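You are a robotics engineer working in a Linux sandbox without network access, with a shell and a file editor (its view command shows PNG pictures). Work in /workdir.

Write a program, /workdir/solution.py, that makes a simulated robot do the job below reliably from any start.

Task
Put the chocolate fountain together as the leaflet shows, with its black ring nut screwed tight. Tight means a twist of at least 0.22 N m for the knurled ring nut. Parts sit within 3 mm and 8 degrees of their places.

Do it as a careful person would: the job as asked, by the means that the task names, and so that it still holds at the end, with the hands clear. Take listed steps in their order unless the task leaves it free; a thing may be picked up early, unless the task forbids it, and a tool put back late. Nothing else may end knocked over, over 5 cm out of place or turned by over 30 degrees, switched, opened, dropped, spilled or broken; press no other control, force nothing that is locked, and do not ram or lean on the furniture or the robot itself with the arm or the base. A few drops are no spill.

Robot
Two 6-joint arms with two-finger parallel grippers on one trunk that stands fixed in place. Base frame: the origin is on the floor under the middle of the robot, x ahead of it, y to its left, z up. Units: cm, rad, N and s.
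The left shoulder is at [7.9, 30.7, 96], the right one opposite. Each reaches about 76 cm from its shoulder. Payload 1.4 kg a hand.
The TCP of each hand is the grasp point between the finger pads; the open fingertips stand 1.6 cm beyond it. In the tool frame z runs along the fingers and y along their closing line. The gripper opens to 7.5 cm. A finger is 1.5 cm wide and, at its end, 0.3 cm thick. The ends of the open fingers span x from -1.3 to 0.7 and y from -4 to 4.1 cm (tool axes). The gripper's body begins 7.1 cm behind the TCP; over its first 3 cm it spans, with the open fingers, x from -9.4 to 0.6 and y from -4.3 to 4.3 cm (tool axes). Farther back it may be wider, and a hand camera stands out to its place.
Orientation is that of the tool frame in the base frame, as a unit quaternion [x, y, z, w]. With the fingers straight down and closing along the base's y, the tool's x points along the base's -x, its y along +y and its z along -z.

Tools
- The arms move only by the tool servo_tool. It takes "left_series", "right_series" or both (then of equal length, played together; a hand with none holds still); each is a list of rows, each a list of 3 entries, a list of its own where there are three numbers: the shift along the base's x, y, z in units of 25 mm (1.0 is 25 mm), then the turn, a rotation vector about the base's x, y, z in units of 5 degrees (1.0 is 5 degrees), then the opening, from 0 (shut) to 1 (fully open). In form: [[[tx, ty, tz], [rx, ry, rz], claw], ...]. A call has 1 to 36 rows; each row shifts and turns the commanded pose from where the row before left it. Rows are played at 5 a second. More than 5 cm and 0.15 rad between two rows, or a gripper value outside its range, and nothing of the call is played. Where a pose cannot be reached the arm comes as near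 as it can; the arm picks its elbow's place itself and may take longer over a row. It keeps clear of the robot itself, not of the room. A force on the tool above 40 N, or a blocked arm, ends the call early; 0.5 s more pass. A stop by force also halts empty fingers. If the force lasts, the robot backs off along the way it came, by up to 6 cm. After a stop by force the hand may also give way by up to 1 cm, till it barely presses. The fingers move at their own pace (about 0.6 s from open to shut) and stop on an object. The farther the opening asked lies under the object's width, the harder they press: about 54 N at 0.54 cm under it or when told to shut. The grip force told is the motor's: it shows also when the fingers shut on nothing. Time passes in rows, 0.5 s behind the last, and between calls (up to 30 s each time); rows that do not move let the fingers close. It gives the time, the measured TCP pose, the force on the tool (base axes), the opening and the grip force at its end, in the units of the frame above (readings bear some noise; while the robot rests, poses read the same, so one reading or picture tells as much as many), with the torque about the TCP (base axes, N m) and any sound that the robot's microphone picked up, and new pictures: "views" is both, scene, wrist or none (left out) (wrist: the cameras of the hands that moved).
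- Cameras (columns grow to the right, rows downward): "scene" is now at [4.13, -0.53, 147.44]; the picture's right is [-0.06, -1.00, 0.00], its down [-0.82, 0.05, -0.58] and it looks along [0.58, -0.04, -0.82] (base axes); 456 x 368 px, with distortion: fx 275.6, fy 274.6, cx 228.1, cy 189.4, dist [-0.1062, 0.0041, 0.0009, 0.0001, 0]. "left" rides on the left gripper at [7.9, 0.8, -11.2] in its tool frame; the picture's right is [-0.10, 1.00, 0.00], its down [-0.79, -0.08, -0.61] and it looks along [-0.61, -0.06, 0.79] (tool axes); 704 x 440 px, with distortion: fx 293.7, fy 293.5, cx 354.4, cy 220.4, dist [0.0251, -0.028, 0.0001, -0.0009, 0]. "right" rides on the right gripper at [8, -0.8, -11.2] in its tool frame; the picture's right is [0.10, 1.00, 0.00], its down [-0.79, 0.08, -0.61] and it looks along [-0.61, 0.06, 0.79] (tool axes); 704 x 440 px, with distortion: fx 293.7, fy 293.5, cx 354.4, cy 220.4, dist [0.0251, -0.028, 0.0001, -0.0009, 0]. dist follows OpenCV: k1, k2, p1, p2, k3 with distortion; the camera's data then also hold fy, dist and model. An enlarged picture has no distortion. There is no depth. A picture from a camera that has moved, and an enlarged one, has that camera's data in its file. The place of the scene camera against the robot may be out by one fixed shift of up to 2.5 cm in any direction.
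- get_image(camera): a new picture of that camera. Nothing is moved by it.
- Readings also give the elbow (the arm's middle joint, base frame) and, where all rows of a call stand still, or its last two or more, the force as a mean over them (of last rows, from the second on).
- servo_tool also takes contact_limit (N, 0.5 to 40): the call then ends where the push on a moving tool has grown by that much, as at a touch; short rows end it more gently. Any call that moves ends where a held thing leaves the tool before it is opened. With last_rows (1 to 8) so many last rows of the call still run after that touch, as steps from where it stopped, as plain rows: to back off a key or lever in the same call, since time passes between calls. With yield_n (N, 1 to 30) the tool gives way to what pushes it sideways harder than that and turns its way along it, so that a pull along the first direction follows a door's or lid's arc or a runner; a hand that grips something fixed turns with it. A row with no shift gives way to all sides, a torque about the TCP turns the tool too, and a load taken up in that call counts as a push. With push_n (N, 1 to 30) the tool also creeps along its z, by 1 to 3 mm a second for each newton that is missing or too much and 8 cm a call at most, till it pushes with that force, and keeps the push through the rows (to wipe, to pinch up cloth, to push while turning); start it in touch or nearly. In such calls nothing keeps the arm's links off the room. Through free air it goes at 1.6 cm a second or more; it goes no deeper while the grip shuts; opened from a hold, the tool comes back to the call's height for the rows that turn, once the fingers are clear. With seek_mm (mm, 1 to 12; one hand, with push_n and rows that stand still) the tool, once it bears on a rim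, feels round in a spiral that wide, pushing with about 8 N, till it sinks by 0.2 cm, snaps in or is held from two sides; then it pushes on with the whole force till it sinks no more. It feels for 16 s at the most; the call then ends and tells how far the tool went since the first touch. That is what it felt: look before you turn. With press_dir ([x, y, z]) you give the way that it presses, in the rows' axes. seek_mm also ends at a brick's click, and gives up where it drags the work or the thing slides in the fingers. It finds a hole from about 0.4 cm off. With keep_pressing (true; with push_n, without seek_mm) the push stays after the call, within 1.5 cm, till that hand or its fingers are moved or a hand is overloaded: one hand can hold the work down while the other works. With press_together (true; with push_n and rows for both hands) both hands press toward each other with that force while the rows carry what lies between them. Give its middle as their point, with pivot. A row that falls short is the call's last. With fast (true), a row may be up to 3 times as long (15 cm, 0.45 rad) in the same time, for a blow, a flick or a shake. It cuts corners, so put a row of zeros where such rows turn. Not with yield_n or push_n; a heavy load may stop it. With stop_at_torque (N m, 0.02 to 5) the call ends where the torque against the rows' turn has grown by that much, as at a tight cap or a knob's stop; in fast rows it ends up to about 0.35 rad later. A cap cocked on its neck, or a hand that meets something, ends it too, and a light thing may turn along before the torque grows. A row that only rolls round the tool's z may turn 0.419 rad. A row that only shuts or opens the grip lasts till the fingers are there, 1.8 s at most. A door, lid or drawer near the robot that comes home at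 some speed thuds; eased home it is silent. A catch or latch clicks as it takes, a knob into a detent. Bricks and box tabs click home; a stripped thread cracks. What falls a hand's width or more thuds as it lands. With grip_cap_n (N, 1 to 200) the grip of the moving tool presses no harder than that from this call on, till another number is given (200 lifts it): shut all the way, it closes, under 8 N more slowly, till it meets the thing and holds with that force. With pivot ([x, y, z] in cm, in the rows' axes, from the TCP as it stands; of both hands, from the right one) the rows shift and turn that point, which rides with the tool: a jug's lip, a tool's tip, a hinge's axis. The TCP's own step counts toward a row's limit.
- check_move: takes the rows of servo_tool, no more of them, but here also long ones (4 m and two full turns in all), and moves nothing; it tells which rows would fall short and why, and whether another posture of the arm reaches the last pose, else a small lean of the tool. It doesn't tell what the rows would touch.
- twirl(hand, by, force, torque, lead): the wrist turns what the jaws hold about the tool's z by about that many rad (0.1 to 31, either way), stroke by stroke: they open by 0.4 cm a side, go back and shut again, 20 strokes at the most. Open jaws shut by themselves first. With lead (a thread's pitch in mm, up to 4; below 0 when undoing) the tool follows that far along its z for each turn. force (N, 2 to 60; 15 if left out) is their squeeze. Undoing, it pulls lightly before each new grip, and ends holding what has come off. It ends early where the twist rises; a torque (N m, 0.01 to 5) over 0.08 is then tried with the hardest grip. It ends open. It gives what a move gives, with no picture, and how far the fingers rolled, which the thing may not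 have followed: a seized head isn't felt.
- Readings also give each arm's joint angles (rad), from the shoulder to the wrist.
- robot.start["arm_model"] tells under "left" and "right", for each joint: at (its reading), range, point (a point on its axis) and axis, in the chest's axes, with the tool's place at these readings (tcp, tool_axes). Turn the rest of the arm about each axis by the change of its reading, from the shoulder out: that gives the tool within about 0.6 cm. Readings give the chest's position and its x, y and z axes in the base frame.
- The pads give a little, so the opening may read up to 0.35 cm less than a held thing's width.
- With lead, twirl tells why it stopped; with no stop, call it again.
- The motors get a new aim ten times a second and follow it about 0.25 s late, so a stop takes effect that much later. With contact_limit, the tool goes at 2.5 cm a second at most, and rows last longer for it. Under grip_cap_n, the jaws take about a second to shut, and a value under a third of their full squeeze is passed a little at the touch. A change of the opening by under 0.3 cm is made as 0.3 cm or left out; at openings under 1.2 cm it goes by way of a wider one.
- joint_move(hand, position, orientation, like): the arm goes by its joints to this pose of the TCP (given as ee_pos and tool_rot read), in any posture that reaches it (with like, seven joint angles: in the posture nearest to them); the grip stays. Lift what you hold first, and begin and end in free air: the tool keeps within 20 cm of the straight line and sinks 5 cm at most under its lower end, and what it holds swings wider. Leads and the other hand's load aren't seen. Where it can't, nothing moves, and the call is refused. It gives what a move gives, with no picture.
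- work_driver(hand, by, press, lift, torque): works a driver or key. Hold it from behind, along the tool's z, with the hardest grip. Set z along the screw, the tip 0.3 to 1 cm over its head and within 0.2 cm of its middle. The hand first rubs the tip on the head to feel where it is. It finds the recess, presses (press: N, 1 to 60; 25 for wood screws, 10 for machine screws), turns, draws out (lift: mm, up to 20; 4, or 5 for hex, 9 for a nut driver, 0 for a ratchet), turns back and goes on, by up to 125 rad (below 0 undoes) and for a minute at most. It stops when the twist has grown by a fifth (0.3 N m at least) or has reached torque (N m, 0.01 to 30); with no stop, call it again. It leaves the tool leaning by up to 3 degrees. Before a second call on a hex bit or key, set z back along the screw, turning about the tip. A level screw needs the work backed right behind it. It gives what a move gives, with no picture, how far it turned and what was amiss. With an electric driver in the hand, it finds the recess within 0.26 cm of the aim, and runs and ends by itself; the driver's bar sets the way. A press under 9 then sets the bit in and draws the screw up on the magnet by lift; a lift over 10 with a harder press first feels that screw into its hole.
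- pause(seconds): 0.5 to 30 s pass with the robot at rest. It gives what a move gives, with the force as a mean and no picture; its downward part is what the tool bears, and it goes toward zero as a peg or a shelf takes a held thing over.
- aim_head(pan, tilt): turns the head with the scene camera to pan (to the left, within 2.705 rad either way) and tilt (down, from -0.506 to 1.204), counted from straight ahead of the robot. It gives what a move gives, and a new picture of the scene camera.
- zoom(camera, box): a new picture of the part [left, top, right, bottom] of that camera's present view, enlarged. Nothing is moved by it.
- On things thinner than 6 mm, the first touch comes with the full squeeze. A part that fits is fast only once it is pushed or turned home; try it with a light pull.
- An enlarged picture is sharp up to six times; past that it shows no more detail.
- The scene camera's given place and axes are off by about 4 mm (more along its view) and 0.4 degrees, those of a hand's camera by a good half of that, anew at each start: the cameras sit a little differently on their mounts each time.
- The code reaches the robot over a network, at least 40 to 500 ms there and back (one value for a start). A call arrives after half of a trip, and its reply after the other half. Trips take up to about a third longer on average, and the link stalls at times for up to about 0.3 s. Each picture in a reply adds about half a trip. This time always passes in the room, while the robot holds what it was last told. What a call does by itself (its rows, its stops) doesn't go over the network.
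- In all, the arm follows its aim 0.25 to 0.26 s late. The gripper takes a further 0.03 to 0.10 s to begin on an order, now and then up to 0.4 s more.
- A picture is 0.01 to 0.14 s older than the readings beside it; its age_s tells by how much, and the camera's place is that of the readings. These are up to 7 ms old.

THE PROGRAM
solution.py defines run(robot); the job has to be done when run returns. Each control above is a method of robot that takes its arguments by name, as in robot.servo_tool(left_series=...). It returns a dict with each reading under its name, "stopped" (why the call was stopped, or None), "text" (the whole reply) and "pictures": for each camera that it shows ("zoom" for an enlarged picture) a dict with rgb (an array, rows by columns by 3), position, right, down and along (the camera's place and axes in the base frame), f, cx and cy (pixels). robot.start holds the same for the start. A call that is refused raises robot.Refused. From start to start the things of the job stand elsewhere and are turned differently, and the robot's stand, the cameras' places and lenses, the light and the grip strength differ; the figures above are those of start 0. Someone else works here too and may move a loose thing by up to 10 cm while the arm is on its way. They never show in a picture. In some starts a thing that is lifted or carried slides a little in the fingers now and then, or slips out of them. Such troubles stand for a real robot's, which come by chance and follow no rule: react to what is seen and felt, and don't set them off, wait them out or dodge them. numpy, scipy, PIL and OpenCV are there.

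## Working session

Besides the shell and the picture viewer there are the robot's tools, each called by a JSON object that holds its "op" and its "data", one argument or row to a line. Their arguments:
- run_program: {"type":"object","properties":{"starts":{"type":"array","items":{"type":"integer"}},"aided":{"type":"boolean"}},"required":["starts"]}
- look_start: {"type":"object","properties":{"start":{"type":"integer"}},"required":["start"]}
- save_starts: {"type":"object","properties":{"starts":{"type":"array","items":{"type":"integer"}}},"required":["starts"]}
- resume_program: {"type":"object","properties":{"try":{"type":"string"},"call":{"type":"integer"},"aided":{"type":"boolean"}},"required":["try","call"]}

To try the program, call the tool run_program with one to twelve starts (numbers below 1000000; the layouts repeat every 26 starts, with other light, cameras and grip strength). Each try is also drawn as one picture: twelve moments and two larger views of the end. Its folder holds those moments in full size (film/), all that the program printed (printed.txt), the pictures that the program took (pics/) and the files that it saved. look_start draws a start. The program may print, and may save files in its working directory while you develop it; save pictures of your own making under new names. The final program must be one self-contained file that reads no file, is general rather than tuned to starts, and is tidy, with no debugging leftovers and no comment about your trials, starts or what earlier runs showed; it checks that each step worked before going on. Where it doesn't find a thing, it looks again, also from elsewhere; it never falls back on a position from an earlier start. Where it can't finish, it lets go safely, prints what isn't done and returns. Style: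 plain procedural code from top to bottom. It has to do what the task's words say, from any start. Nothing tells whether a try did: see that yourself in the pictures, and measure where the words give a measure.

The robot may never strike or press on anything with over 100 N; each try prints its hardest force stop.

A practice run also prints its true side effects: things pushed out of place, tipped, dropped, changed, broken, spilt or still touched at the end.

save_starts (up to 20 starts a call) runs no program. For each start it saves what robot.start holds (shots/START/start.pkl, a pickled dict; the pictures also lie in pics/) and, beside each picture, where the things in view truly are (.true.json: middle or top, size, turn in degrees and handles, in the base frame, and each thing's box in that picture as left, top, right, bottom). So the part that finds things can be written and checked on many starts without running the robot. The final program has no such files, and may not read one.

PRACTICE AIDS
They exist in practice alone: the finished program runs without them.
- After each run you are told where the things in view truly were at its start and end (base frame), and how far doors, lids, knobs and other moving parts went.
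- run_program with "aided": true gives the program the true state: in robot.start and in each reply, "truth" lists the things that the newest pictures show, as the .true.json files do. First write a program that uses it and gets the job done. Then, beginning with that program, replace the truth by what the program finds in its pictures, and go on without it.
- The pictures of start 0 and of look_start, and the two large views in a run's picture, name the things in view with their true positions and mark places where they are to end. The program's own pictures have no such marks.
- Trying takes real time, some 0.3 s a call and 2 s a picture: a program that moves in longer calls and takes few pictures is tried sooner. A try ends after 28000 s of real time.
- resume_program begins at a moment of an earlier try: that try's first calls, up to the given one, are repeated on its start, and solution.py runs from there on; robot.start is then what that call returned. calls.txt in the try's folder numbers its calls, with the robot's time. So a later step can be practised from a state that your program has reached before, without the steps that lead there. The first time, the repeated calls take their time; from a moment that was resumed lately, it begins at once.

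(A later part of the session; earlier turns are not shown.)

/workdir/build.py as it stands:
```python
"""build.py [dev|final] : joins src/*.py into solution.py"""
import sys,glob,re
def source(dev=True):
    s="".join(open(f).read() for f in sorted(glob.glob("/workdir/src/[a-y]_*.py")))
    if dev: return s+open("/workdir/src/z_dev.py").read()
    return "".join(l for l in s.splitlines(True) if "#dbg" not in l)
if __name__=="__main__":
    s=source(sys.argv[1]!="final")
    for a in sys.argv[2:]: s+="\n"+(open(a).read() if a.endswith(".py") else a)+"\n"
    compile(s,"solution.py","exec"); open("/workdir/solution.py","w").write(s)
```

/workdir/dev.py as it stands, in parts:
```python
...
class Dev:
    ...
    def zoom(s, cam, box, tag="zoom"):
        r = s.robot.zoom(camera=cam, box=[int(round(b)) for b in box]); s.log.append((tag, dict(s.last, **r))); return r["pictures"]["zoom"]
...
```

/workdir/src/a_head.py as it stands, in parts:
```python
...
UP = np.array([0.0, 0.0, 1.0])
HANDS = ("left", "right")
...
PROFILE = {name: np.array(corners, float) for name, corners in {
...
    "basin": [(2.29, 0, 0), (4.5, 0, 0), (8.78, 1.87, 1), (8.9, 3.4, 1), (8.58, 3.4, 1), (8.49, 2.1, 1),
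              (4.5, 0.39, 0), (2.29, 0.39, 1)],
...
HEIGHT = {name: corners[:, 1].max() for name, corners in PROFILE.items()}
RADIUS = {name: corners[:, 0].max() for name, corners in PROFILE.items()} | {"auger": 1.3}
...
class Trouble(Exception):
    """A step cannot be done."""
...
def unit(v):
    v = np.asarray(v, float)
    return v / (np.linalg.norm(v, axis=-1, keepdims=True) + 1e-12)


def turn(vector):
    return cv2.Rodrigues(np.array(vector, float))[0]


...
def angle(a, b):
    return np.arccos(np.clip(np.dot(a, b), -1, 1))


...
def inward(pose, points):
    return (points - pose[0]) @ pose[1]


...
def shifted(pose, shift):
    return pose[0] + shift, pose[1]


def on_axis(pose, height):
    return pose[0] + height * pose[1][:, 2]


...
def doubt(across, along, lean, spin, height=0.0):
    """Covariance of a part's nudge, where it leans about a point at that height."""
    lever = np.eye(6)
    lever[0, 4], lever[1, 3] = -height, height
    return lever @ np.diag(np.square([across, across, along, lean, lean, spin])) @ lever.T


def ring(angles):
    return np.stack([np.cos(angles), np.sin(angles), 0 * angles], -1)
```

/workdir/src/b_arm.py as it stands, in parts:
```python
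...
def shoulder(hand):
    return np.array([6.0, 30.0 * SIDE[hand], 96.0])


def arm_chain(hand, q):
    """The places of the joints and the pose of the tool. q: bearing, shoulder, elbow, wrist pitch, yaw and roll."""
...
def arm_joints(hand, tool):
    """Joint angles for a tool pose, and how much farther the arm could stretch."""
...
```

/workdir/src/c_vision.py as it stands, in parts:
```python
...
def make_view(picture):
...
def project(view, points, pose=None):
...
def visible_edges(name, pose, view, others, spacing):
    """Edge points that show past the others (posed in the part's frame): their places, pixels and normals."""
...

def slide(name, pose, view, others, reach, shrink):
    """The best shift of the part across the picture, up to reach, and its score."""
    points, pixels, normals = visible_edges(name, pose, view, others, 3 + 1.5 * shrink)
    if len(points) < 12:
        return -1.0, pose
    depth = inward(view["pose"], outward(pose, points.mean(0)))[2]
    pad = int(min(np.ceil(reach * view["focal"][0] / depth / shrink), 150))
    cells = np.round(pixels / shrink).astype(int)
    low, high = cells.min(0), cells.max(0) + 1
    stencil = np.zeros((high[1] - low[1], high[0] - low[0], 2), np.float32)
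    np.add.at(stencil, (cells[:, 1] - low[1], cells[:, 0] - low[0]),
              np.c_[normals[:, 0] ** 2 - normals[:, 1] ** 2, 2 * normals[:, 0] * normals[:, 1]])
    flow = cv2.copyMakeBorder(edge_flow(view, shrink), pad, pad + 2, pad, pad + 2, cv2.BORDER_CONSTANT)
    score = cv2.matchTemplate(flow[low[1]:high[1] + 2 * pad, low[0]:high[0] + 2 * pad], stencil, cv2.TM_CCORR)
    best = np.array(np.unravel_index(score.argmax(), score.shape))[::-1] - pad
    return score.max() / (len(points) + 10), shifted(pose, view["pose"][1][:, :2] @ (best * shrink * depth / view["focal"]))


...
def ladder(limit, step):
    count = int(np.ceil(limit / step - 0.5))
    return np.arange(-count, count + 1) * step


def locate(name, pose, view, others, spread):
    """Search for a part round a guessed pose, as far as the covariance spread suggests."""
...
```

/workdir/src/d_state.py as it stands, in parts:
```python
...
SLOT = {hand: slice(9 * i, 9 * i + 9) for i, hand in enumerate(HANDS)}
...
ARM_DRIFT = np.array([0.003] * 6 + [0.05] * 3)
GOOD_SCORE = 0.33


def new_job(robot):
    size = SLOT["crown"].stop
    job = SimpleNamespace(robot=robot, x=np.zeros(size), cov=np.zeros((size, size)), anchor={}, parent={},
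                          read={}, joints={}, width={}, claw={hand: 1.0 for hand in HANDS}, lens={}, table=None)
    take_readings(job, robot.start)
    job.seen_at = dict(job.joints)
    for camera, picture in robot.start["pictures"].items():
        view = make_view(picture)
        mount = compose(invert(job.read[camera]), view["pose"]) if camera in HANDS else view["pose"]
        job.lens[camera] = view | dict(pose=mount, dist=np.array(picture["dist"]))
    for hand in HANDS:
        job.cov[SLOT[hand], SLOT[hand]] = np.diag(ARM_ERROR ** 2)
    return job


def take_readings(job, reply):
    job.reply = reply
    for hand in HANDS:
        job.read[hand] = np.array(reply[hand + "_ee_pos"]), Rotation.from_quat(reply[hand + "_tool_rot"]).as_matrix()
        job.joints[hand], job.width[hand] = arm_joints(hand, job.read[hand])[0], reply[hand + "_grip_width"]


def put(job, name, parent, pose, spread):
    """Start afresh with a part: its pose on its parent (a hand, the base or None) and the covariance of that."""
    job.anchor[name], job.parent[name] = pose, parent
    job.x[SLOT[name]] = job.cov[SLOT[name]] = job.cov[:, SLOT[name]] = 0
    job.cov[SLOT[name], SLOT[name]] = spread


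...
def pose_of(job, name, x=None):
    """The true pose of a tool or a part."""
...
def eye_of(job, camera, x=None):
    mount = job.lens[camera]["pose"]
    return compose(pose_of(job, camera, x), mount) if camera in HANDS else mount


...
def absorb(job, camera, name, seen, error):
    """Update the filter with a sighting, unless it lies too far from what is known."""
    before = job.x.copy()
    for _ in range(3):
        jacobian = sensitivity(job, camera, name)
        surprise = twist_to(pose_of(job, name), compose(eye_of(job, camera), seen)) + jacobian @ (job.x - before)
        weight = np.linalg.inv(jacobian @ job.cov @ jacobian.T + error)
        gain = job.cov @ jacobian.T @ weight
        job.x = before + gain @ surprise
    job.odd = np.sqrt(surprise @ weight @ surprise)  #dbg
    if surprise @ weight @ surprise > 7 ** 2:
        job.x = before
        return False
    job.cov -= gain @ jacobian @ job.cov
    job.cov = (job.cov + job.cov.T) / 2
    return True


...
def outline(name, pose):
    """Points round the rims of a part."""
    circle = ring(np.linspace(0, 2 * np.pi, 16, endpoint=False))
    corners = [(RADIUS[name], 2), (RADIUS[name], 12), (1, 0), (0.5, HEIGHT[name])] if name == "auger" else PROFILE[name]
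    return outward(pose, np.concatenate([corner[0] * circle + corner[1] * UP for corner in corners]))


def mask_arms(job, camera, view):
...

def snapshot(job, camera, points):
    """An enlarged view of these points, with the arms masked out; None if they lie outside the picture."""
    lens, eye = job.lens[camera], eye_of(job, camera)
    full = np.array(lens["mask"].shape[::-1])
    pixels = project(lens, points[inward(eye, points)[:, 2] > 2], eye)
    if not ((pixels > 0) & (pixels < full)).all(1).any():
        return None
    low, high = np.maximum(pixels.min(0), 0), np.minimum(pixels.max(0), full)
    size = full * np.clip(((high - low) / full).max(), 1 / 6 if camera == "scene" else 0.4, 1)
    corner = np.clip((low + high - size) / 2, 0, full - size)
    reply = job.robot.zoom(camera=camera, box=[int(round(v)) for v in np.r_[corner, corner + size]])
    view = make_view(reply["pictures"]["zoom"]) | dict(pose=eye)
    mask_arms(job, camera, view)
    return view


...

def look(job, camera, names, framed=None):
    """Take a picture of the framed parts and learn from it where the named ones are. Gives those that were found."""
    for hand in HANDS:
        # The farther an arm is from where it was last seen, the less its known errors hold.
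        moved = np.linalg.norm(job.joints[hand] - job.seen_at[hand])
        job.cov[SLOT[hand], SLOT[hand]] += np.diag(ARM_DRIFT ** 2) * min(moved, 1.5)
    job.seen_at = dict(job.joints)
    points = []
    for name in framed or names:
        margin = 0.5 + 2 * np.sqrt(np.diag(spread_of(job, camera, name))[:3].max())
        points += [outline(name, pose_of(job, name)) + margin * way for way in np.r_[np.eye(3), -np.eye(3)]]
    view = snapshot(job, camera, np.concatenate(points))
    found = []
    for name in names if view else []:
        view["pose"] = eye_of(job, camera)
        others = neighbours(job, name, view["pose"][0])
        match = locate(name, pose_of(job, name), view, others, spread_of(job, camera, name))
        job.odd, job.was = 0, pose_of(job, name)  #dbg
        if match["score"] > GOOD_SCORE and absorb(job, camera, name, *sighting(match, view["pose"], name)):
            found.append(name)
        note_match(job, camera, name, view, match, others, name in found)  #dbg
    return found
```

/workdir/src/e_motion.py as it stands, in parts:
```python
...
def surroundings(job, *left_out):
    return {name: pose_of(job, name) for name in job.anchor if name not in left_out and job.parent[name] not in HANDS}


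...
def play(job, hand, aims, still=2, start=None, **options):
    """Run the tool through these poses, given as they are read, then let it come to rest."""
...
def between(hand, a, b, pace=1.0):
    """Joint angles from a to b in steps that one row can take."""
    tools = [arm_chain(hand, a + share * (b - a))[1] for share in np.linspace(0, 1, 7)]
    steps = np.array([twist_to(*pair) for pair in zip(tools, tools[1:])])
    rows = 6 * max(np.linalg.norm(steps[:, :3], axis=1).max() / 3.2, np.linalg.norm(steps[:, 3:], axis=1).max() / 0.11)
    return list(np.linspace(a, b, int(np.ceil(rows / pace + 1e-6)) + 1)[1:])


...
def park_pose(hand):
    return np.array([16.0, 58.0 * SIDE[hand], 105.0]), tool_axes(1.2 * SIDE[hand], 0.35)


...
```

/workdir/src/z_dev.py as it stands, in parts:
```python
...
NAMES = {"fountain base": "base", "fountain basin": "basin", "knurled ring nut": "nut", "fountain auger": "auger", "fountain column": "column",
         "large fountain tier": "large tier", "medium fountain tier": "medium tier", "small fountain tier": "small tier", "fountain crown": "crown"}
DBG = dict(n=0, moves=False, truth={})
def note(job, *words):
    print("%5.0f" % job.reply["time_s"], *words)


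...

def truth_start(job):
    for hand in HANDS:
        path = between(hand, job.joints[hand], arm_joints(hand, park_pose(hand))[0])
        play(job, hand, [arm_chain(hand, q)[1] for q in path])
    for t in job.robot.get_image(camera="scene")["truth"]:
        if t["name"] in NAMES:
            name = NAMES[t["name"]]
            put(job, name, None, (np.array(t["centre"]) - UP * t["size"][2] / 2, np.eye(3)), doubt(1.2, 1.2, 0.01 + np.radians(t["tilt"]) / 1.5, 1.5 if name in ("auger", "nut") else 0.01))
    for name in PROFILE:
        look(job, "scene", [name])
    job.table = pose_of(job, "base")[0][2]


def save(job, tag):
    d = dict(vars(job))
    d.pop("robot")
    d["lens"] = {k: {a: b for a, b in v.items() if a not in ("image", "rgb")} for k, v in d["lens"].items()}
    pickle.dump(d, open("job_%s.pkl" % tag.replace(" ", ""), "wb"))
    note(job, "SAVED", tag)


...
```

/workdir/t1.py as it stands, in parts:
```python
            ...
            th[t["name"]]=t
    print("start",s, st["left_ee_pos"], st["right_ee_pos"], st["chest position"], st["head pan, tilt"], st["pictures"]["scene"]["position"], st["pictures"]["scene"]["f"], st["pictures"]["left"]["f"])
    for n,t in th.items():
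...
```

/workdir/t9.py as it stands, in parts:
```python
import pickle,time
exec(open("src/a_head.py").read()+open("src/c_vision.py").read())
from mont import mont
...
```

View /workdir/tmp/a.png

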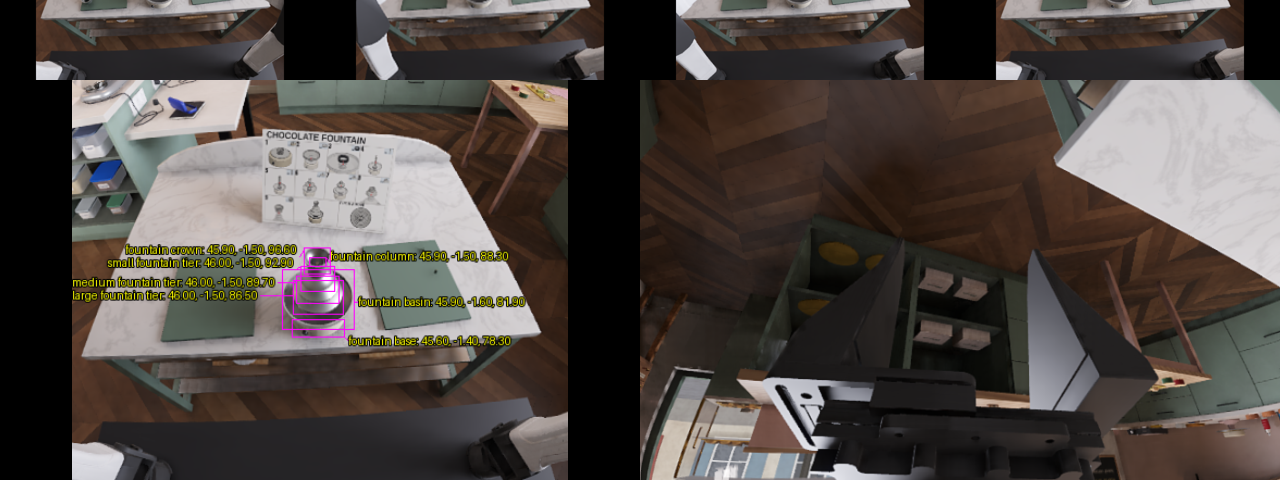

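```bash
cd /workdir; cat > src/f_find.py <<'EOF'


# ---------------------------------------------------------------- searching the table

LEANS = [np.eye(3)] + [turn(0.27 * way) for way in ring(np.arange(6) * np.pi / 3)]
TOLERANT = ("nut", "crown", "large tier", "medium tier", "small tier")


def spots_near(middle, radius):
    """A grid of places within reach of an arm."""
    spots = [middle + (x, y, 0) for x in ladder(radius, 6) for y in ladder(radius, 6) if np.hypot(x, y) < radius + 3]
    return np.array([spot for spot in spots if spot[0] > 17 and min(np.hypot(*(spot - shoulder(hand))[:2]) for hand in HANDS) < 80])


def survey(job, spots):
    """Enlarged scene views that together show what stands on these spots."""
    lens, views = job.lens["scene"], []
    low, high = project(lens, spots - (7, 0, 0)), project(lens, spots + (4, 0, 16))
    full = np.array(lens["mask"].shape[::-1])
    pixels = np.clip(np.concatenate([low, high, low + 20, low - 20]), 0, full)
    size, first, last = full / 3, pixels.min(0), pixels.max(0)
    counts = np.ceil(np.maximum(last - first - size, 0) / (0.62 * size)).astype(int) + 1
    for x in np.linspace(first[0], last[0] - size[0], counts[0]):
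        for y in np.linspace(first[1], last[1] - size[1], counts[1]):
            views.append(enlarge(job, "scene", np.clip((x, y), 0, full - size), size))
    return views


def best_view(views, point):
    return min(views, key=lambda view: np.abs(project(view, point) / view["mask"].shape[::-1] - 0.5).max())


def at_level(name, pose, eye, level):
    """The pose moved along the line of sight till the part's lowest point lies at the level."""
    sight = on_axis(pose, HEIGHT[name] / 2) - eye
    return shifted(pose, sight * (level - outline(name, pose)[:, 2].min()) / sight[2])


def candidates(name, views, spots, turns, keep=5):
    """The likeliest poses of a part that rests near the spots, best first, each with its score."""
    hits = []
    for spot in spots:
        view = best_view(views, spot + HEIGHT[name] / 2 * UP)
        for rotation in turns:
            guess = at_level(name, (spot, rotation), view["pose"][0], spot[2])
            score, pose = slide(name, guess, view, {}, 3.6, 2 if RADIUS[name] < 4.5 else 3, whole=True)
            hits.append((score, at_level(name, pose, view["pose"][0], spot[2])))
    picked = []
    for _, pose in sorted(hits, key=lambda hit: -hit[0]):
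        if len(picked) < keep and all(np.linalg.norm(pose[0] - other[0]) > 2.5 for other in picked):
            picked.append(pose)
    matches = [locate(name, pose, best_view(views, on_axis(pose, HEIGHT[name] / 2)), {}, vague(name)) for pose in picked]
    return sorted(((match["score"], match["pose"]) for match in matches), key=lambda hit: -hit[0])


def vague(name):
    return doubt(0.5, 0.6, 0.07 if name in TOLERANT else 0.015, 1.2 if name in ("auger", "nut") else 0.003, HEIGHT[name] / 2)


def overlaps(job, name, pose):
    """Whether a part at this pose would stand where another is known to be."""
    sight = unit(on_axis(pose, HEIGHT[name] / 2) - job.lens["scene"]["pose"][0])
    core = on_axis(pose, HEIGHT[name] / 2) + np.linspace(-2, 2, 5)[:, None] * sight
    return any(np.hypot(*inward(where, core)[:, :2].T).min() < 0.8 * max(RADIUS[name], RADIUS[other])
               and -2 < inward(where, core[2])[2] < HEIGHT[other] + 2 for other, where in surroundings(job, name).items())


def forget(job, name):
    job.anchor.pop(name, None)
    job.parent.pop(name, None)


def search(job, names, spots, views=None):
    """Find loose parts near the spots, the surest first, and confirm each in a close view. Gives those not found."""
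    views = views or survey(job, spots)
    for name in names:
        forget(job, name)
    hits = [(score, name, pose) for name in names
            for score, pose in candidates(name, views, spots, LEANS if name in TOLERANT else LEANS[:1])]
    note(job, "hits", *["%s %.2f (%.0f,%.0f)" % (n[:5], s, *p[0][:2]) for s, n, p in hits if s > 0.25])  #dbg
    for score, name, pose in sorted(hits, key=lambda hit: -hit[0]):
        if score > 0.25 and name not in job.anchor and not overlaps(job, name, pose):
            put(job, name, None, pose, vague(name))
            if not look(job, "scene", [name], least=0.38):
                forget(job, name)
    return [name for name in names if name not in job.anchor]


def find_all(job):
    """Find the base, and with it the height of the table; then the other parts."""
    pan, tilt = job.robot.start["head pan, tilt"]
    for look_left, look_down in ((0, 0), (0.3, 0), (-0.3, 0), (0, -0.25), (0, 0.2)):
        if look_left or look_down:
            aim_head(job, pan + look_left, min(tilt + look_down, 1.2))
        middle = shoulder("left") * (1, 0, 1) + (40, 0, -22)
        views = survey(job, spots_near(middle, 70))
        if "base" not in job.anchor:
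            levels = np.concatenate([spots_near(middle + height * UP, 36) for height in ladder(12, 4)])
            if search(job, ["base"], levels, views):
                continue
            job.table = pose_of(job, "base")[0][2]
        middle[2] = job.table + 0.5
        if not search(job, [name for name in PROFILE if name not in job.anchor], spots_near(middle, 70), views):
            return
    raise Trouble("not found: " + ", ".join(name for name in PROFILE if name not in job.anchor))


def aim_head(job, pan, tilt):
    """Turn the head. The scene camera's own errors turn with it, so all that it has seen grows a little less sure."""
    reply = job.robot.aim_head(pan=pan, tilt=tilt)
    job.lens["scene"] = make_view(reply["pictures"]["scene"])
    shift = np.zeros((len(job.x), 3))
    for hand in HANDS:
        shift[SLOT[hand]][6:] = np.eye(3)
    for name in job.anchor:
        if job.parent[name] is None:
            shift[SLOT[name]][:3] = job.anchor[name][1].T
    job.cov += 0.4 ** 2 * shift @ shift.T
    take_readings(job, reply)
EOF
python - <<'EOF'
s=open("src/c_vision.py").read()
s=s.replace('''def slide(name, pose, view, others, reach, shrink):
    """The best shift of the part across the picture, up to reach, and its score."""
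    points, pixels, normals = visible_edges(name, pose, view, others, 3 + 1.5 * shrink)
    if len(points) < 12:
''','''def slide(name, pose, view, others, reach, shrink):
    """The best shift of the part across the picture, up to reach, and its score."""
    points, pixels, normals = visible_edges(name, pose, view, others, 3 + 1.5 * shrink)
    if len(points) < 12:
''')
open("src/c_vision.py","w").write(s)
s=open("src/f_find.py").read()
s=s.replace(", whole=True","")
open("src/f_find.py","w").write(s)
s=open("src/d_state.py").read()
s=s.replace('''def snapshot(job, camera, points):
    """An enlarged view of these points, with the arms masked out; None if they lie outside the picture."""
''','''def enlarge(job, camera, corner, size):
    """An enlarged view of a part of the picture, with the arms masked out."""
    reply = job.robot.zoom(camera=camera, box=[int(round(v)) for v in np.r_[corner, corner + size]])
    view = make_view(reply["pictures"]["zoom"]) | dict(pose=eye_of(job, camera))
    mask_arms(job, camera, view)
    return view


def snapshot(job, camera, points):
    """An enlarged view of these points; None if they lie outside the picture."""
''')
s=s.replace('''    corner = np.clip((low + high - size) / 2, 0, full - size)
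    reply = job.robot.zoom(camera=camera, box=[int(round(v)) for v in np.r_[corner, corner + size]])
    view = make_view(reply["pictures"]["zoom"]) | dict(pose=eye)
    mask_arms(job, camera, view)
    return view
''','''    return enlarge(job, camera, np.clip((low + high - size) / 2, 0, full - size), size)
''')
s=s.replace("def look(job, camera, names, framed=None):","def look(job, camera, names, framed=None, least=0.33):")
s=s.replace('match["score"] > GOOD_SCORE','match["score"] > least').replace("GOOD_SCORE = 0.33\n","")
s=s.replace("> 7 ** 2","> 6 ** 2")
s=s.replace('''        job.lens[camera] = view | dict(pose=mount, dist=np.array(picture["dist"]))''','''        job.lens[camera] = view | dict(pose=mount)''')
open("src/d_state.py","w").write(s)
s=open("src/z_dev.py").read()
a=s.index("def truth_start"); b=s.index("def save(")
s=s[:a]+'''def check_found(job):
    T = {NAMES[t["name"]]: t for t in job.robot.get_image(camera="scene").get("truth", []) if t["name"] in NAMES}
    E = {n: on_axis(pose_of(job, n), HEIGHT[n] / 2) - T[n]["centre"] for n in T if n in job.anchor}
    if E:
        m = np.median(list(E.values()), 0)
        note(job, "FOUND off", np.round(m, 1), *["%s %.1f%s" % (n[:5], np.linalg.norm(e - m), "/t%.0f-%d" % (np.degrees(angle(pose_of(job, n)[1][:, 2], UP)), T[n]["tilt"]) if T[n]["tilt"] or angle(pose_of(job, n)[1][:, 2], UP) > .03 else "") for n, e in E.items()])


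'''+s[b:]
open("src/z_dev.py","w").write(s)
s=open("src/e_motion.py").read()
s+='''

def unfold(job):
    """From the start, swing both arms out of the scene camera's view."""
    for hand in HANDS:
        path = between(hand, job.joints[hand], arm_joints(hand, park_pose(hand))[0])
        play(job, hand, [arm_chain(hand, q)[1] for q in path])
'''
open("src/e_motion.py","w").write(s)
EOF
cat > e8.py <<'EOF'
def run(robot):
    job = new_job(robot)
    unfold(job)
    t0 = time.time()
    try:
        find_all(job)
    except Trouble as t:
        print(t)
    sys_out = job.reply["time_s"]
    check_found(job)
    print(" " * 2400 + "took %.0f" % (time.time() - t0))
EOF
python build.py dev e8.py
```

```text
(no output)
```

{"op": "run_program", "data": {
  "starts": [3,5,11],
  "aided": true
}}

```text
start 3: the program ran to its end; ended at 51 s after 32 calls; force stops 0; side effects: none; picture: runs/019_start3/film.png
truly, at the start (base frame, cm): fountain base middle [34.5, 7.3, 78.3], turned 117.0 degrees; fountain basin middle [46.7, 31.0, 76.7], turned -63.0 degrees; fountain auger middle [43.2, -34.1, 82.8], turned -96.0 degrees; fountain column middle [57.7, -7.3, 82.1], turned -168.0 degrees; large fountain tier middle [54.5, -27.6, 77.1], turned 166.0 degrees; medium fountain tier middle [28.0, -15.3, 76.8], turned 11.0 degrees; small fountain tier middle [31.4, -32.7, 77.1], turned 95.0 degrees; fountain crown middle [29.2, 46.9, 76.1], turned 29.0 degrees; knurled ring nut middle [26.9, 26.3, 75.8], turned 129.0 degrees; green peg board middle [42.4, -26.5, 75.3], turned -96.0 degrees; green draining board middle [41.1, 32.5, 74.5], turned -90.0 degrees
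truly, at the end (base frame, cm): fountain base middle [34.5, 7.3, 78.3], turned 117.0 degrees; fountain basin middle [46.7, 31.0, 76.7], turned -63.0 degrees; fountain auger middle [43.2, -34.1, 82.8], turned -96.0 degrees; fountain column middle [57.7, -7.3, 82.1], turned -168.0 degrees; large fountain tier middle [54.5, -27.6, 77.1], turned 166.0 degrees; medium fountain tier middle [28.0, -15.3, 76.8], turned 11.0 degrees; small fountain tier middle [31.4, -32.7, 77.1], turned 95.0 degrees; fountain crown middle [29.2, 46.9, 76.1], turned 29.0 degrees; knurled ring nut middle [26.9, 26.3, 75.8], turned 129.0 degrees
3 basin 0.1 auger 0.5 colum 0.4 large 0.1 mediu 0.1/t8-8 small 0.3 crown 0.1/t16-16 nut 0.8
                                                                                                                                                                                                                                                                                                                                                                                                                                                                                                                                                                                                                                                                                                                                                                                                                                                                                                                                                                                                                                                                                                                                                                                                                                                                                                                                                                                                                                                                                                                                                                                                                                                                                                                                              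                                                                                                                                                                                                                                                                                                                                                                                                                                                                                                                                                                                                                                                                                                                                                  took 64

start 5: the program ran to its end; ended at 38 s after 28 calls; force stops 0; side effects: none; picture: runs/019_start5/film.png
truly, at the start (base frame, cm): fountain base middle [36.4, 16.0, 78.3], turned 84.0 degrees; fountain basin middle [46.9, 46.3, 76.7], turned -11.0 degrees; fountain auger middle [42.6, -20.0, 82.8], turned -90.0 degrees; fountain column middle [59.0, -7.0, 82.1], turned 106.0 degrees; large fountain tier middle [48.6, -7.5, 77.1], turned -90.0 degrees; medium fountain tier middle [28.9, 0.7, 76.8], turned 78.0 degrees; small fountain tier middle [33.5, -23.2, 77.1], turned -78.0 degrees; fountain crown middle [24.8, 49.8, 76.2], turned 84.0 degrees; knurled ring nut middle [27.4, 36.2, 75.7], turned -172.0 degrees; green peg board middle [41.1, -12.5, 75.3], turned -90.0 degrees; green draining board middle [42.2, 42.7, 74.5], turned -84.0 degrees
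truly, at the end (base frame, cm): fountain base middle [36.4, 16.0, 78.3], turned 84.0 degrees; fountain basin middle [46.9, 46.3, 76.7], turned -11.0 degrees; fountain auger middle [42.6, -20.0, 82.8], turned -90.0 degrees; fountain column middle [59.0, -7.0, 82.1], turned 106.0 degrees; large fountain tier middle [48.6, -7.5, 77.1], turned -90.0 degrees; medium fountain tier middle [28.9, 0.7, 76.8], turned 78.0 degrees; small fountain tier middle [33.5, -23.2, 77.1], turned -78.0 degrees; fountain crown middle [24.8, 49.8, 76.2], turned 84.0 degrees; knurled ring nut middle [27.4, 36.2, 75.7], turned -172.0 degrees; green draining board middle [42.2, 42.7, 74.5], turned -84.0 degrees
 0.3 auger 0.4 colum 0.4 large 0.1 mediu 0.1/t8-8 small 0.3 crown 0.3/t17-17 nut 1.0/t19-19
                                                                                                                                                                                                                                                                                                                                                                                                                                                                                                                                                                                                                                                                                                                                                                                                                                                                                                                                                                                                                                                                                                                                                                                                                                                                                                                                                                                                                                                                                                                                                                                                                                                                          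                                                                                                                                                                                                                                                                                                                                                                                                                                                                                                                                                                                                                                                                                                                                                                                                                      took 57

start 11: the program ran to its end; ended at 80 s after 101 calls; force stops 0; side effects: none; picture: runs/019_start11/film.png
truly, at the start (base frame, cm): fountain base middle [56.1, 13.6, 78.3], turned 92.0 degrees; fountain basin middle [57.9, 37.9, 76.7], turned 78.0 degrees; fountain auger middle [51.4, -19.8, 82.8], turned -90.0 degrees; fountain column middle [76.6, -18.3, 82.1], turned 100.0 degrees; large fountain tier middle [63.9, -7.4, 77.1], turned 16.0 degrees; medium fountain tier middle [37.4, -1.1, 76.9], turned 139.0 degrees; small fountain tier middle [42.4, -16.8, 77.1], turned 101.0 degrees; fountain crown middle [43.5, 55.8, 76.3], turned -141.0 degrees; knurled ring nut middle [38.1, 37.7, 75.8], turned 162.0 degrees; green draining board middle [50.2, 43.3, 74.5], turned -77.0 degrees; green peg board middle [49.9, -12.3, 75.3], turned -90.0 degrees
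truly, at the end (base frame, cm): fountain base middle [56.1, 13.6, 78.3], turned 92.0 degrees; fountain basin middle [57.9, 37.9, 76.7], turned 78.0 degrees; fountain auger middle [51.4, -19.8, 82.8], turned -90.0 degrees; fountain column middle [76.6, -18.3, 82.1], turned 100.0 degrees; large fountain tier middle [63.9, -7.4, 77.1], turned 16.0 degrees; medium fountain tier middle [37.4, -1.1, 76.9], turned 139.0 degrees; small fountain tier middle [42.4, -16.8, 77.1], turned 101.0 degrees; fountain crown middle [43.5, 55.8, 76.3], turned -141.0 degrees; knurled ring nut middle [38.1, 37.7, 75.8], turned 162.0 degrees
0.4 1.5] base 0.3 basin 0.2 auger 0.5 colum 0.7 large 0.0 mediu 0.1/t9-9 small 0.1 nut 0.3
                                                                                                                                                                                                                                                                                                                                                                                                                                                                                                                                                                                                                                                                                                                                                                                                                                                                                                                                                                                                                                                                                                                                                                                                                                                                                                                                                                                                                                                                                                                                                                                                                                                                                                                                               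                                                                                                                                                                                                                                                                                                                                                                                                                                                                                                                                                                                                                                                                                                                                                 took 107
```

```bash
cd /workdir; for d in runs/019*; do echo $d; cat $d/printed.txt | sed 's/^ \{100,\}//' | cut -c1-420; done
```

```text
runs/019_start11
    8 hits base 0.46 (56,14) base 0.45 (56,14) base 0.32 (49,32)
    8 look 1 s: base s0.55 n518 odd0.4 d0.14 0.3deg 
    8 hits basin 0.75 (58,38) nut 0.49 (39,38) nut 0.39 (80,4) nut 0.31 (66,-8) auger 0.46 (51,-19) auger 0.46 (52,-20) colum 0.50 (77,-18) colum 0.31 (25,-26) large 0.64 (64,-7) large 0.62 (64,-7) mediu 0.51 (38,-1) mediu 0.28 (43,-16) mediu 0.26 (55,36) small 0.49 (43,-16) small 0.30 (79,4) small 0.28 (55,36) crown 0.34 (81,4)
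    8 look 2 s: basin s0.83 n499 odd0.1 d0.04 0.1deg 
    8 look 3 s: large s0.70 n300 odd0.2 d0.14 0.2deg 
    8 look 4 s: mediu s0.61 n325 odd0.1 d0.05 0.3deg 
    8 look 5 s: colum s0.56 n147 odd1.1 d0.77 0.0deg 
    8 look 6 s: small s0.49 n244 odd0.2 d0.11 0.3deg 
    8 look 7 s: nut s0.49 n158 odd1.1 d0.81 0.3deg 
    8 look 8 s: auger s0.48 n264 odd1.2 d0.80 0.2deg 
    8 look 9 s: crown s0.29 n158 odd0.0 d0.35 8.4deg REJECTED
   42 hits crown 0.32 (81,3) crown 0.29 (79,19) crown 0.25 (38,37)
   42 look 10 s: crown s0.26 n148 odd0.0 d0.42 7.9deg REJECTED
   42 look 11 s: crown s0.29 n146 odd0.0 d0.45 7.3deg REJECTED
   52 hits crown 0.33 (81,4) crown 0.26 (79,19)
   52 look 12 s: crown s0.29 n158 odd0.0 d0.32 7.4deg REJECTED
   52 look 13 s: crown s0.29 n156 odd0.0 d0.70 11.9deg REJECTED
   62 hits crown 0.35 (81,3) crown 0.28 (79,19)
   62 look 14 s: crown s0.26 n163 odd0.0 d0.13 7.8deg REJECTED
   62 look 15 s: crown s0.25 n158 odd0.0 d1.00 1.1deg REJECTED
   72 hits crown 0.33 (81,4)
   72 look 16 s: crown s0.29 n139 odd0.0 d0.53 6.2deg REJECTED
not found: crown
   72 FOUND off [0.4 0.4 1.5] base 0.3 basin 0.2 auger 0.5 colum 0.7 large 0.0 mediu 0.1/t9-9 small 0.1 nut 0.3
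took 107
runs/019_start3
    9 hits base 0.60 (34,6) base 0.60 (34,6)
    9 look 1 s: base s0.55 n580 odd0.2 d0.02 0.1deg 
    9 hits basin 0.80 (46,30) nut 0.41 (27,25) auger 0.48 (43,-35) auger 0.47 (43,-36) colum 0.50 (58,-9) large 0.64 (54,-29) large 0.62 (54,-29) large 0.31 (31,-34) large 0.30 (36,6) mediu 0.64 (28,-17) mediu 0.36 (31,-34) small 0.51 (31,-34) small 0.26 (44,28) crown 0.43 (29,45) crown 0.33 (68,6) crown 0.26 (36,7) crown 0.25 (71,-10)
    9 look 2 s: basin s0.76 n513 odd0.1 d0.02 0.1deg 
    9 look 3 s: large s0.65 n324 odd0.0 d0.03 0.0deg 
    9 look 4 s: mediu s0.65 n360 odd0.1 d0.03 0.0deg 
    9 look 5 s: small s0.47 n247 odd0.3 d0.20 0.1deg 
    9 look 6 s: colum s0.59 n202 odd0.2 d0.03 0.1deg 
    9 look 7 s: auger s0.52 n281 odd1.8 d1.14 0.3deg 
    9 look 8 s: crown s0.66 n197 odd0.3 d0.20 0.3deg 
    9 look 9 s: nut s0.44 n200 odd0.6 d0.42 0.4deg 
    9 FOUND off [-0.2 -1.3  2. ] base 0.3 basin 0.1 auger 0.5 colum 0.4 large 0.1 mediu 0.1/t8-8 small 0.3 crown 0.1/t16-16 nut 0.8
took 64
runs/019_start5
    9 hits base 0.60 (35,17)
    9 look 1 s: base s0.55 n569 odd0.2 d0.05 0.1deg 
    9 hits basin 0.71 (46,47) nut 0.52 (27,37) nut 0.36 (70,7) nut 0.26 (24,51) auger 0.49 (42,-20) colum 0.59 (59,-6) colum 0.28 (76,-55) large 0.74 (48,-7) large 0.73 (48,-7) large 0.27 (37,17) mediu 0.63 (28,1) small 0.50 (33,-23) small 0.30 (70,7) small 0.29 (68,7) small 0.29 (29,2) crown 0.58 (24,50) crown 0.36 (70,8) crown 0.28 (65,23) crown 0.28 (37,17)
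    9 look 2 s: large s0.70 n334 odd0.1 d0.06 0.1deg 
    9 look 3 s: basin s0.74 n502 odd0.1 d0.07 0.0deg 
    9 look 4 s: mediu s0.66 n337 odd0.2 d0.15 0.0deg 
    9 look 5 s: colum s0.58 n179 odd0.1 d0.08 0.1deg 
    9 look 6 s: crown s0.69 n173 odd0.1 d0.07 0.3deg 
    9 look 7 s: nut s0.50 n170 odd0.6 d0.43 0.5deg 
    9 look 8 s: small s0.47 n238 odd0.5 d0.32 0.7deg 
    9 look 9 s: auger s0.50 n265 odd0.5 d0.25 0.3deg 
    9 FOUND off [-0.7  0.5  1.2] base 0.4 basin 0.3 auger 0.4 colum 0.4 large 0.1 mediu 0.1/t8-8 small 0.3 crown 0.3/t17-17 nut 1.0/t19-19
took 57
```

```bash
cd /workdir; ls; ls runs; wc -l src/*; cat build.py; cat src/a_head.py
```

```text
__pycache__
build.py
calib.py
calib2.py
dev.py
dv.py
e1.py
e2.py
e3.py
e4.py
e5.py
e6.py
e7.py
e8.py
kin.py
lay.py
mont.py
p1.py
pics
runs
shapes0.py
shapes1.py
shots
solution.py
src
start0
t1.py
t10.py
t11.py
t12.py
t2.py
t3.py
t4.py
t5.py
t6.py
t7.py
t8.py
t9.py
tmp
vis.py
002_start0
003_start0
004_start0
005_start6
005_start9
006_start0
007_start0
008_start0
009_start0
010_start0
011_start0
012_start0
013_start0
014_start0
015_start0
016_start0
017_start0
018_start0
019_start11
019_start3
019_start5
  123 src/a_head.py
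   68 src/b_arm.py
  208 src/c_vision.py
  195 src/d_state.py
  152 src/e_motion.py
  119 src/f_find.py
   81 src/g_plan.py
  163 src/h_steps.py
   83 src/z_dev.py
 1192 total
"""build.py [dev|final] : joins src/*.py into solution.py"""
import sys,glob,re
def source(dev=True):
    s="".join(open(f).read() for f in sorted(glob.glob("/workdir/src/[a-y]_*.py")))
    if dev: return s+open("/workdir/src/z_dev.py").read()
    return "".join(l for l in s.splitlines(True) if "#dbg" not in l)
if __name__=="__main__":
    s=source(sys.argv[1]!="final")
    for a in sys.argv[2:]: s+="\n"+(open(a).read() if a.endswith(".py") else a)+"\n"
    compile(s,"solution.py","exec"); open("/workdir/solution.py","w").write(s)
"""Put the chocolate fountain together: basin, ring nut, auger, column, three tiers, crown.

Every part is a solid of revolution whose edges are fitted to the pictures. The frame of the scene
camera serves as the world. What the hand cameras see of known parts tells how far each arm truly
lies from its readings. Lengths are in cm, angles in rad; a pose is a pair (position, rotation matrix).
"""
from types import SimpleNamespace

import cv2
import numpy as np
from scipy.spatial.transform import Rotation

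UP = np.array([0.0, 0.0, 1.0])
HANDS = ("left", "right")
SIDE = {"left": 1, "right": -1}


def tier(radius):
    dome = [(radius + (2.15 - radius) * share, 0.59 + 1.89 * share, 0) for share in (1 / 3, 2 / 3)]
    return [(radius - 0.3, 0, 0), (radius, 0, 1), (radius - 0.04, 0.4, 1), *dome, (2.15, 2.29, 1), (2.15, 4.2, 1),
            (1.785, 4.2, 1), (1.785, 1.15, 0), (2.15, 0.9, 0), (2.15, 1.8, 0)]


# Half cross-sections as corners (radius, height, shows as an edge), counter-clockwise.
PROFILE = {name: np.array(corners, float) for name, corners in {
    "base": [(0, 0, 0), (7.4, 0, 0), (7.4, 5, 1), (6, 6, 1), (6, 6.2, 1), (2.24, 6.2, 0), (2.24, 8.25, 0),
             (2.09, 8.6, 1), (1.92, 8.6, 1), (1.78, 8.42, 1), (1.78, 6.2, 0), (0, 6.2, 0)],
    "basin": [(2.29, 0, 0), (4.5, 0, 0), (8.78, 1.87, 1), (8.9, 3.4, 1), (8.58, 3.4, 1), (8.49, 2.1, 1),
              (4.5, 0.39, 0), (2.29, 0.39, 1)],
    "nut": [(2.27, 0.19, 1), (2.48, 0, 0), (2.8, 0, 1), (2.8, 1.6, 1), (2.27, 1.6, 1)],
    "auger": [(0, 0, 0), (0.92, 0, 1), (0.92, 1.94, 1), (0.5, 2.3, 0), (0.5, 15.55, 0), (0.35, 15.7, 1), (0, 15.7, 0)],
    "column": [(1.43, 0, 0), (1.75, 0.35, 0), (1.75, 4.6, 0), (2.15, 4.6, 1), (2.15, 5.02, 1), (1.75, 5.02, 0),
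               (1.75, 15.8, 0), (1.44, 16.2, 1)],
    "large tier": tier(6.19),
    "medium tier": tier(5.0),
    "small tier": tier(3.91),
    "crown": [(1.78, 0.15, 1), (2.15, 0, 1), (2.15, 1.5, 1), (2.62, 2.15, 0), (2.8, 3.2, 1), (2.59, 3.2, 1),
              (1.78, 1.5, 1)],
}.items()}
HEIGHT = {name: corners[:, 1].max() for name, corners in PROFILE.items()}
RADIUS = {name: corners[:, 0].max() for name, corners in PROFILE.items()} | {"auger": 1.3}
LOBES, LOBE_DEPTH = 12, 0.021
FLIGHT = dict(pitch=2.233, start=2.5, taper=11.7, end=14.0, thick=0.215)


class Trouble(Exception):
    """A step cannot be done."""


# ---------------------------------------------------------------- geometry

def unit(v):
    v = np.asarray(v, float)
    return v / (np.linalg.norm(v, axis=-1, keepdims=True) + 1e-12)


def turn(vector):
    return cv2.Rodrigues(np.array(vector, float))[0]


def turn_vector(matrix):
    return Rotation.from_matrix(matrix).as_rotvec()


def swing(a, b):
    """The least rotation that takes the direction a to b."""
    axis = np.cross(a, b)
    return turn(unit(axis) * np.arctan2(np.linalg.norm(axis), np.dot(a, b)))


def angle(a, b):
    return np.arccos(np.clip(np.dot(a, b), -1, 1))


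def compose(a, b):
    return a[0] + a[1] @ b[0], a[1] @ b[1]


def invert(pose):
    return -pose[0] @ pose[1], pose[1].T


def outward(pose, points):
    return points @ pose[1].T + pose[0]


def inward(pose, points):
    return (points - pose[0]) @ pose[1]


def nudge(pose, twist):
    """Shift and turn a pose in its own axes."""
    return compose(pose, (twist[:3], turn(twist[3:])))


def twist_to(a, b):
    """The nudge that takes the pose a to b."""
    return np.r_[inward(a, b[0]), turn_vector(a[1].T @ b[1])]


def shifted(pose, shift):
    return pose[0] + shift, pose[1]


def on_axis(pose, height):
    return pose[0] + height * pose[1][:, 2]


def upright(pose, heading):
    """The pose with the same place and axis whose x points to the heading."""
    return pose[0], swing(UP, pose[1][:, 2]) @ turn(heading * UP)


def doubt(across, along, lean, spin, height=0.0):
    """Covariance of a part's nudge, where it leans about a point at that height."""
    lever = np.eye(6)
    lever[0, 4], lever[1, 3] = -height, height
    return lever @ np.diag(np.square([across, across, along, lean, lean, spin])) @ lever.T


def ring(angles):
    return np.stack([np.cos(angles), np.sin(angles), 0 * angles], -1)
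```

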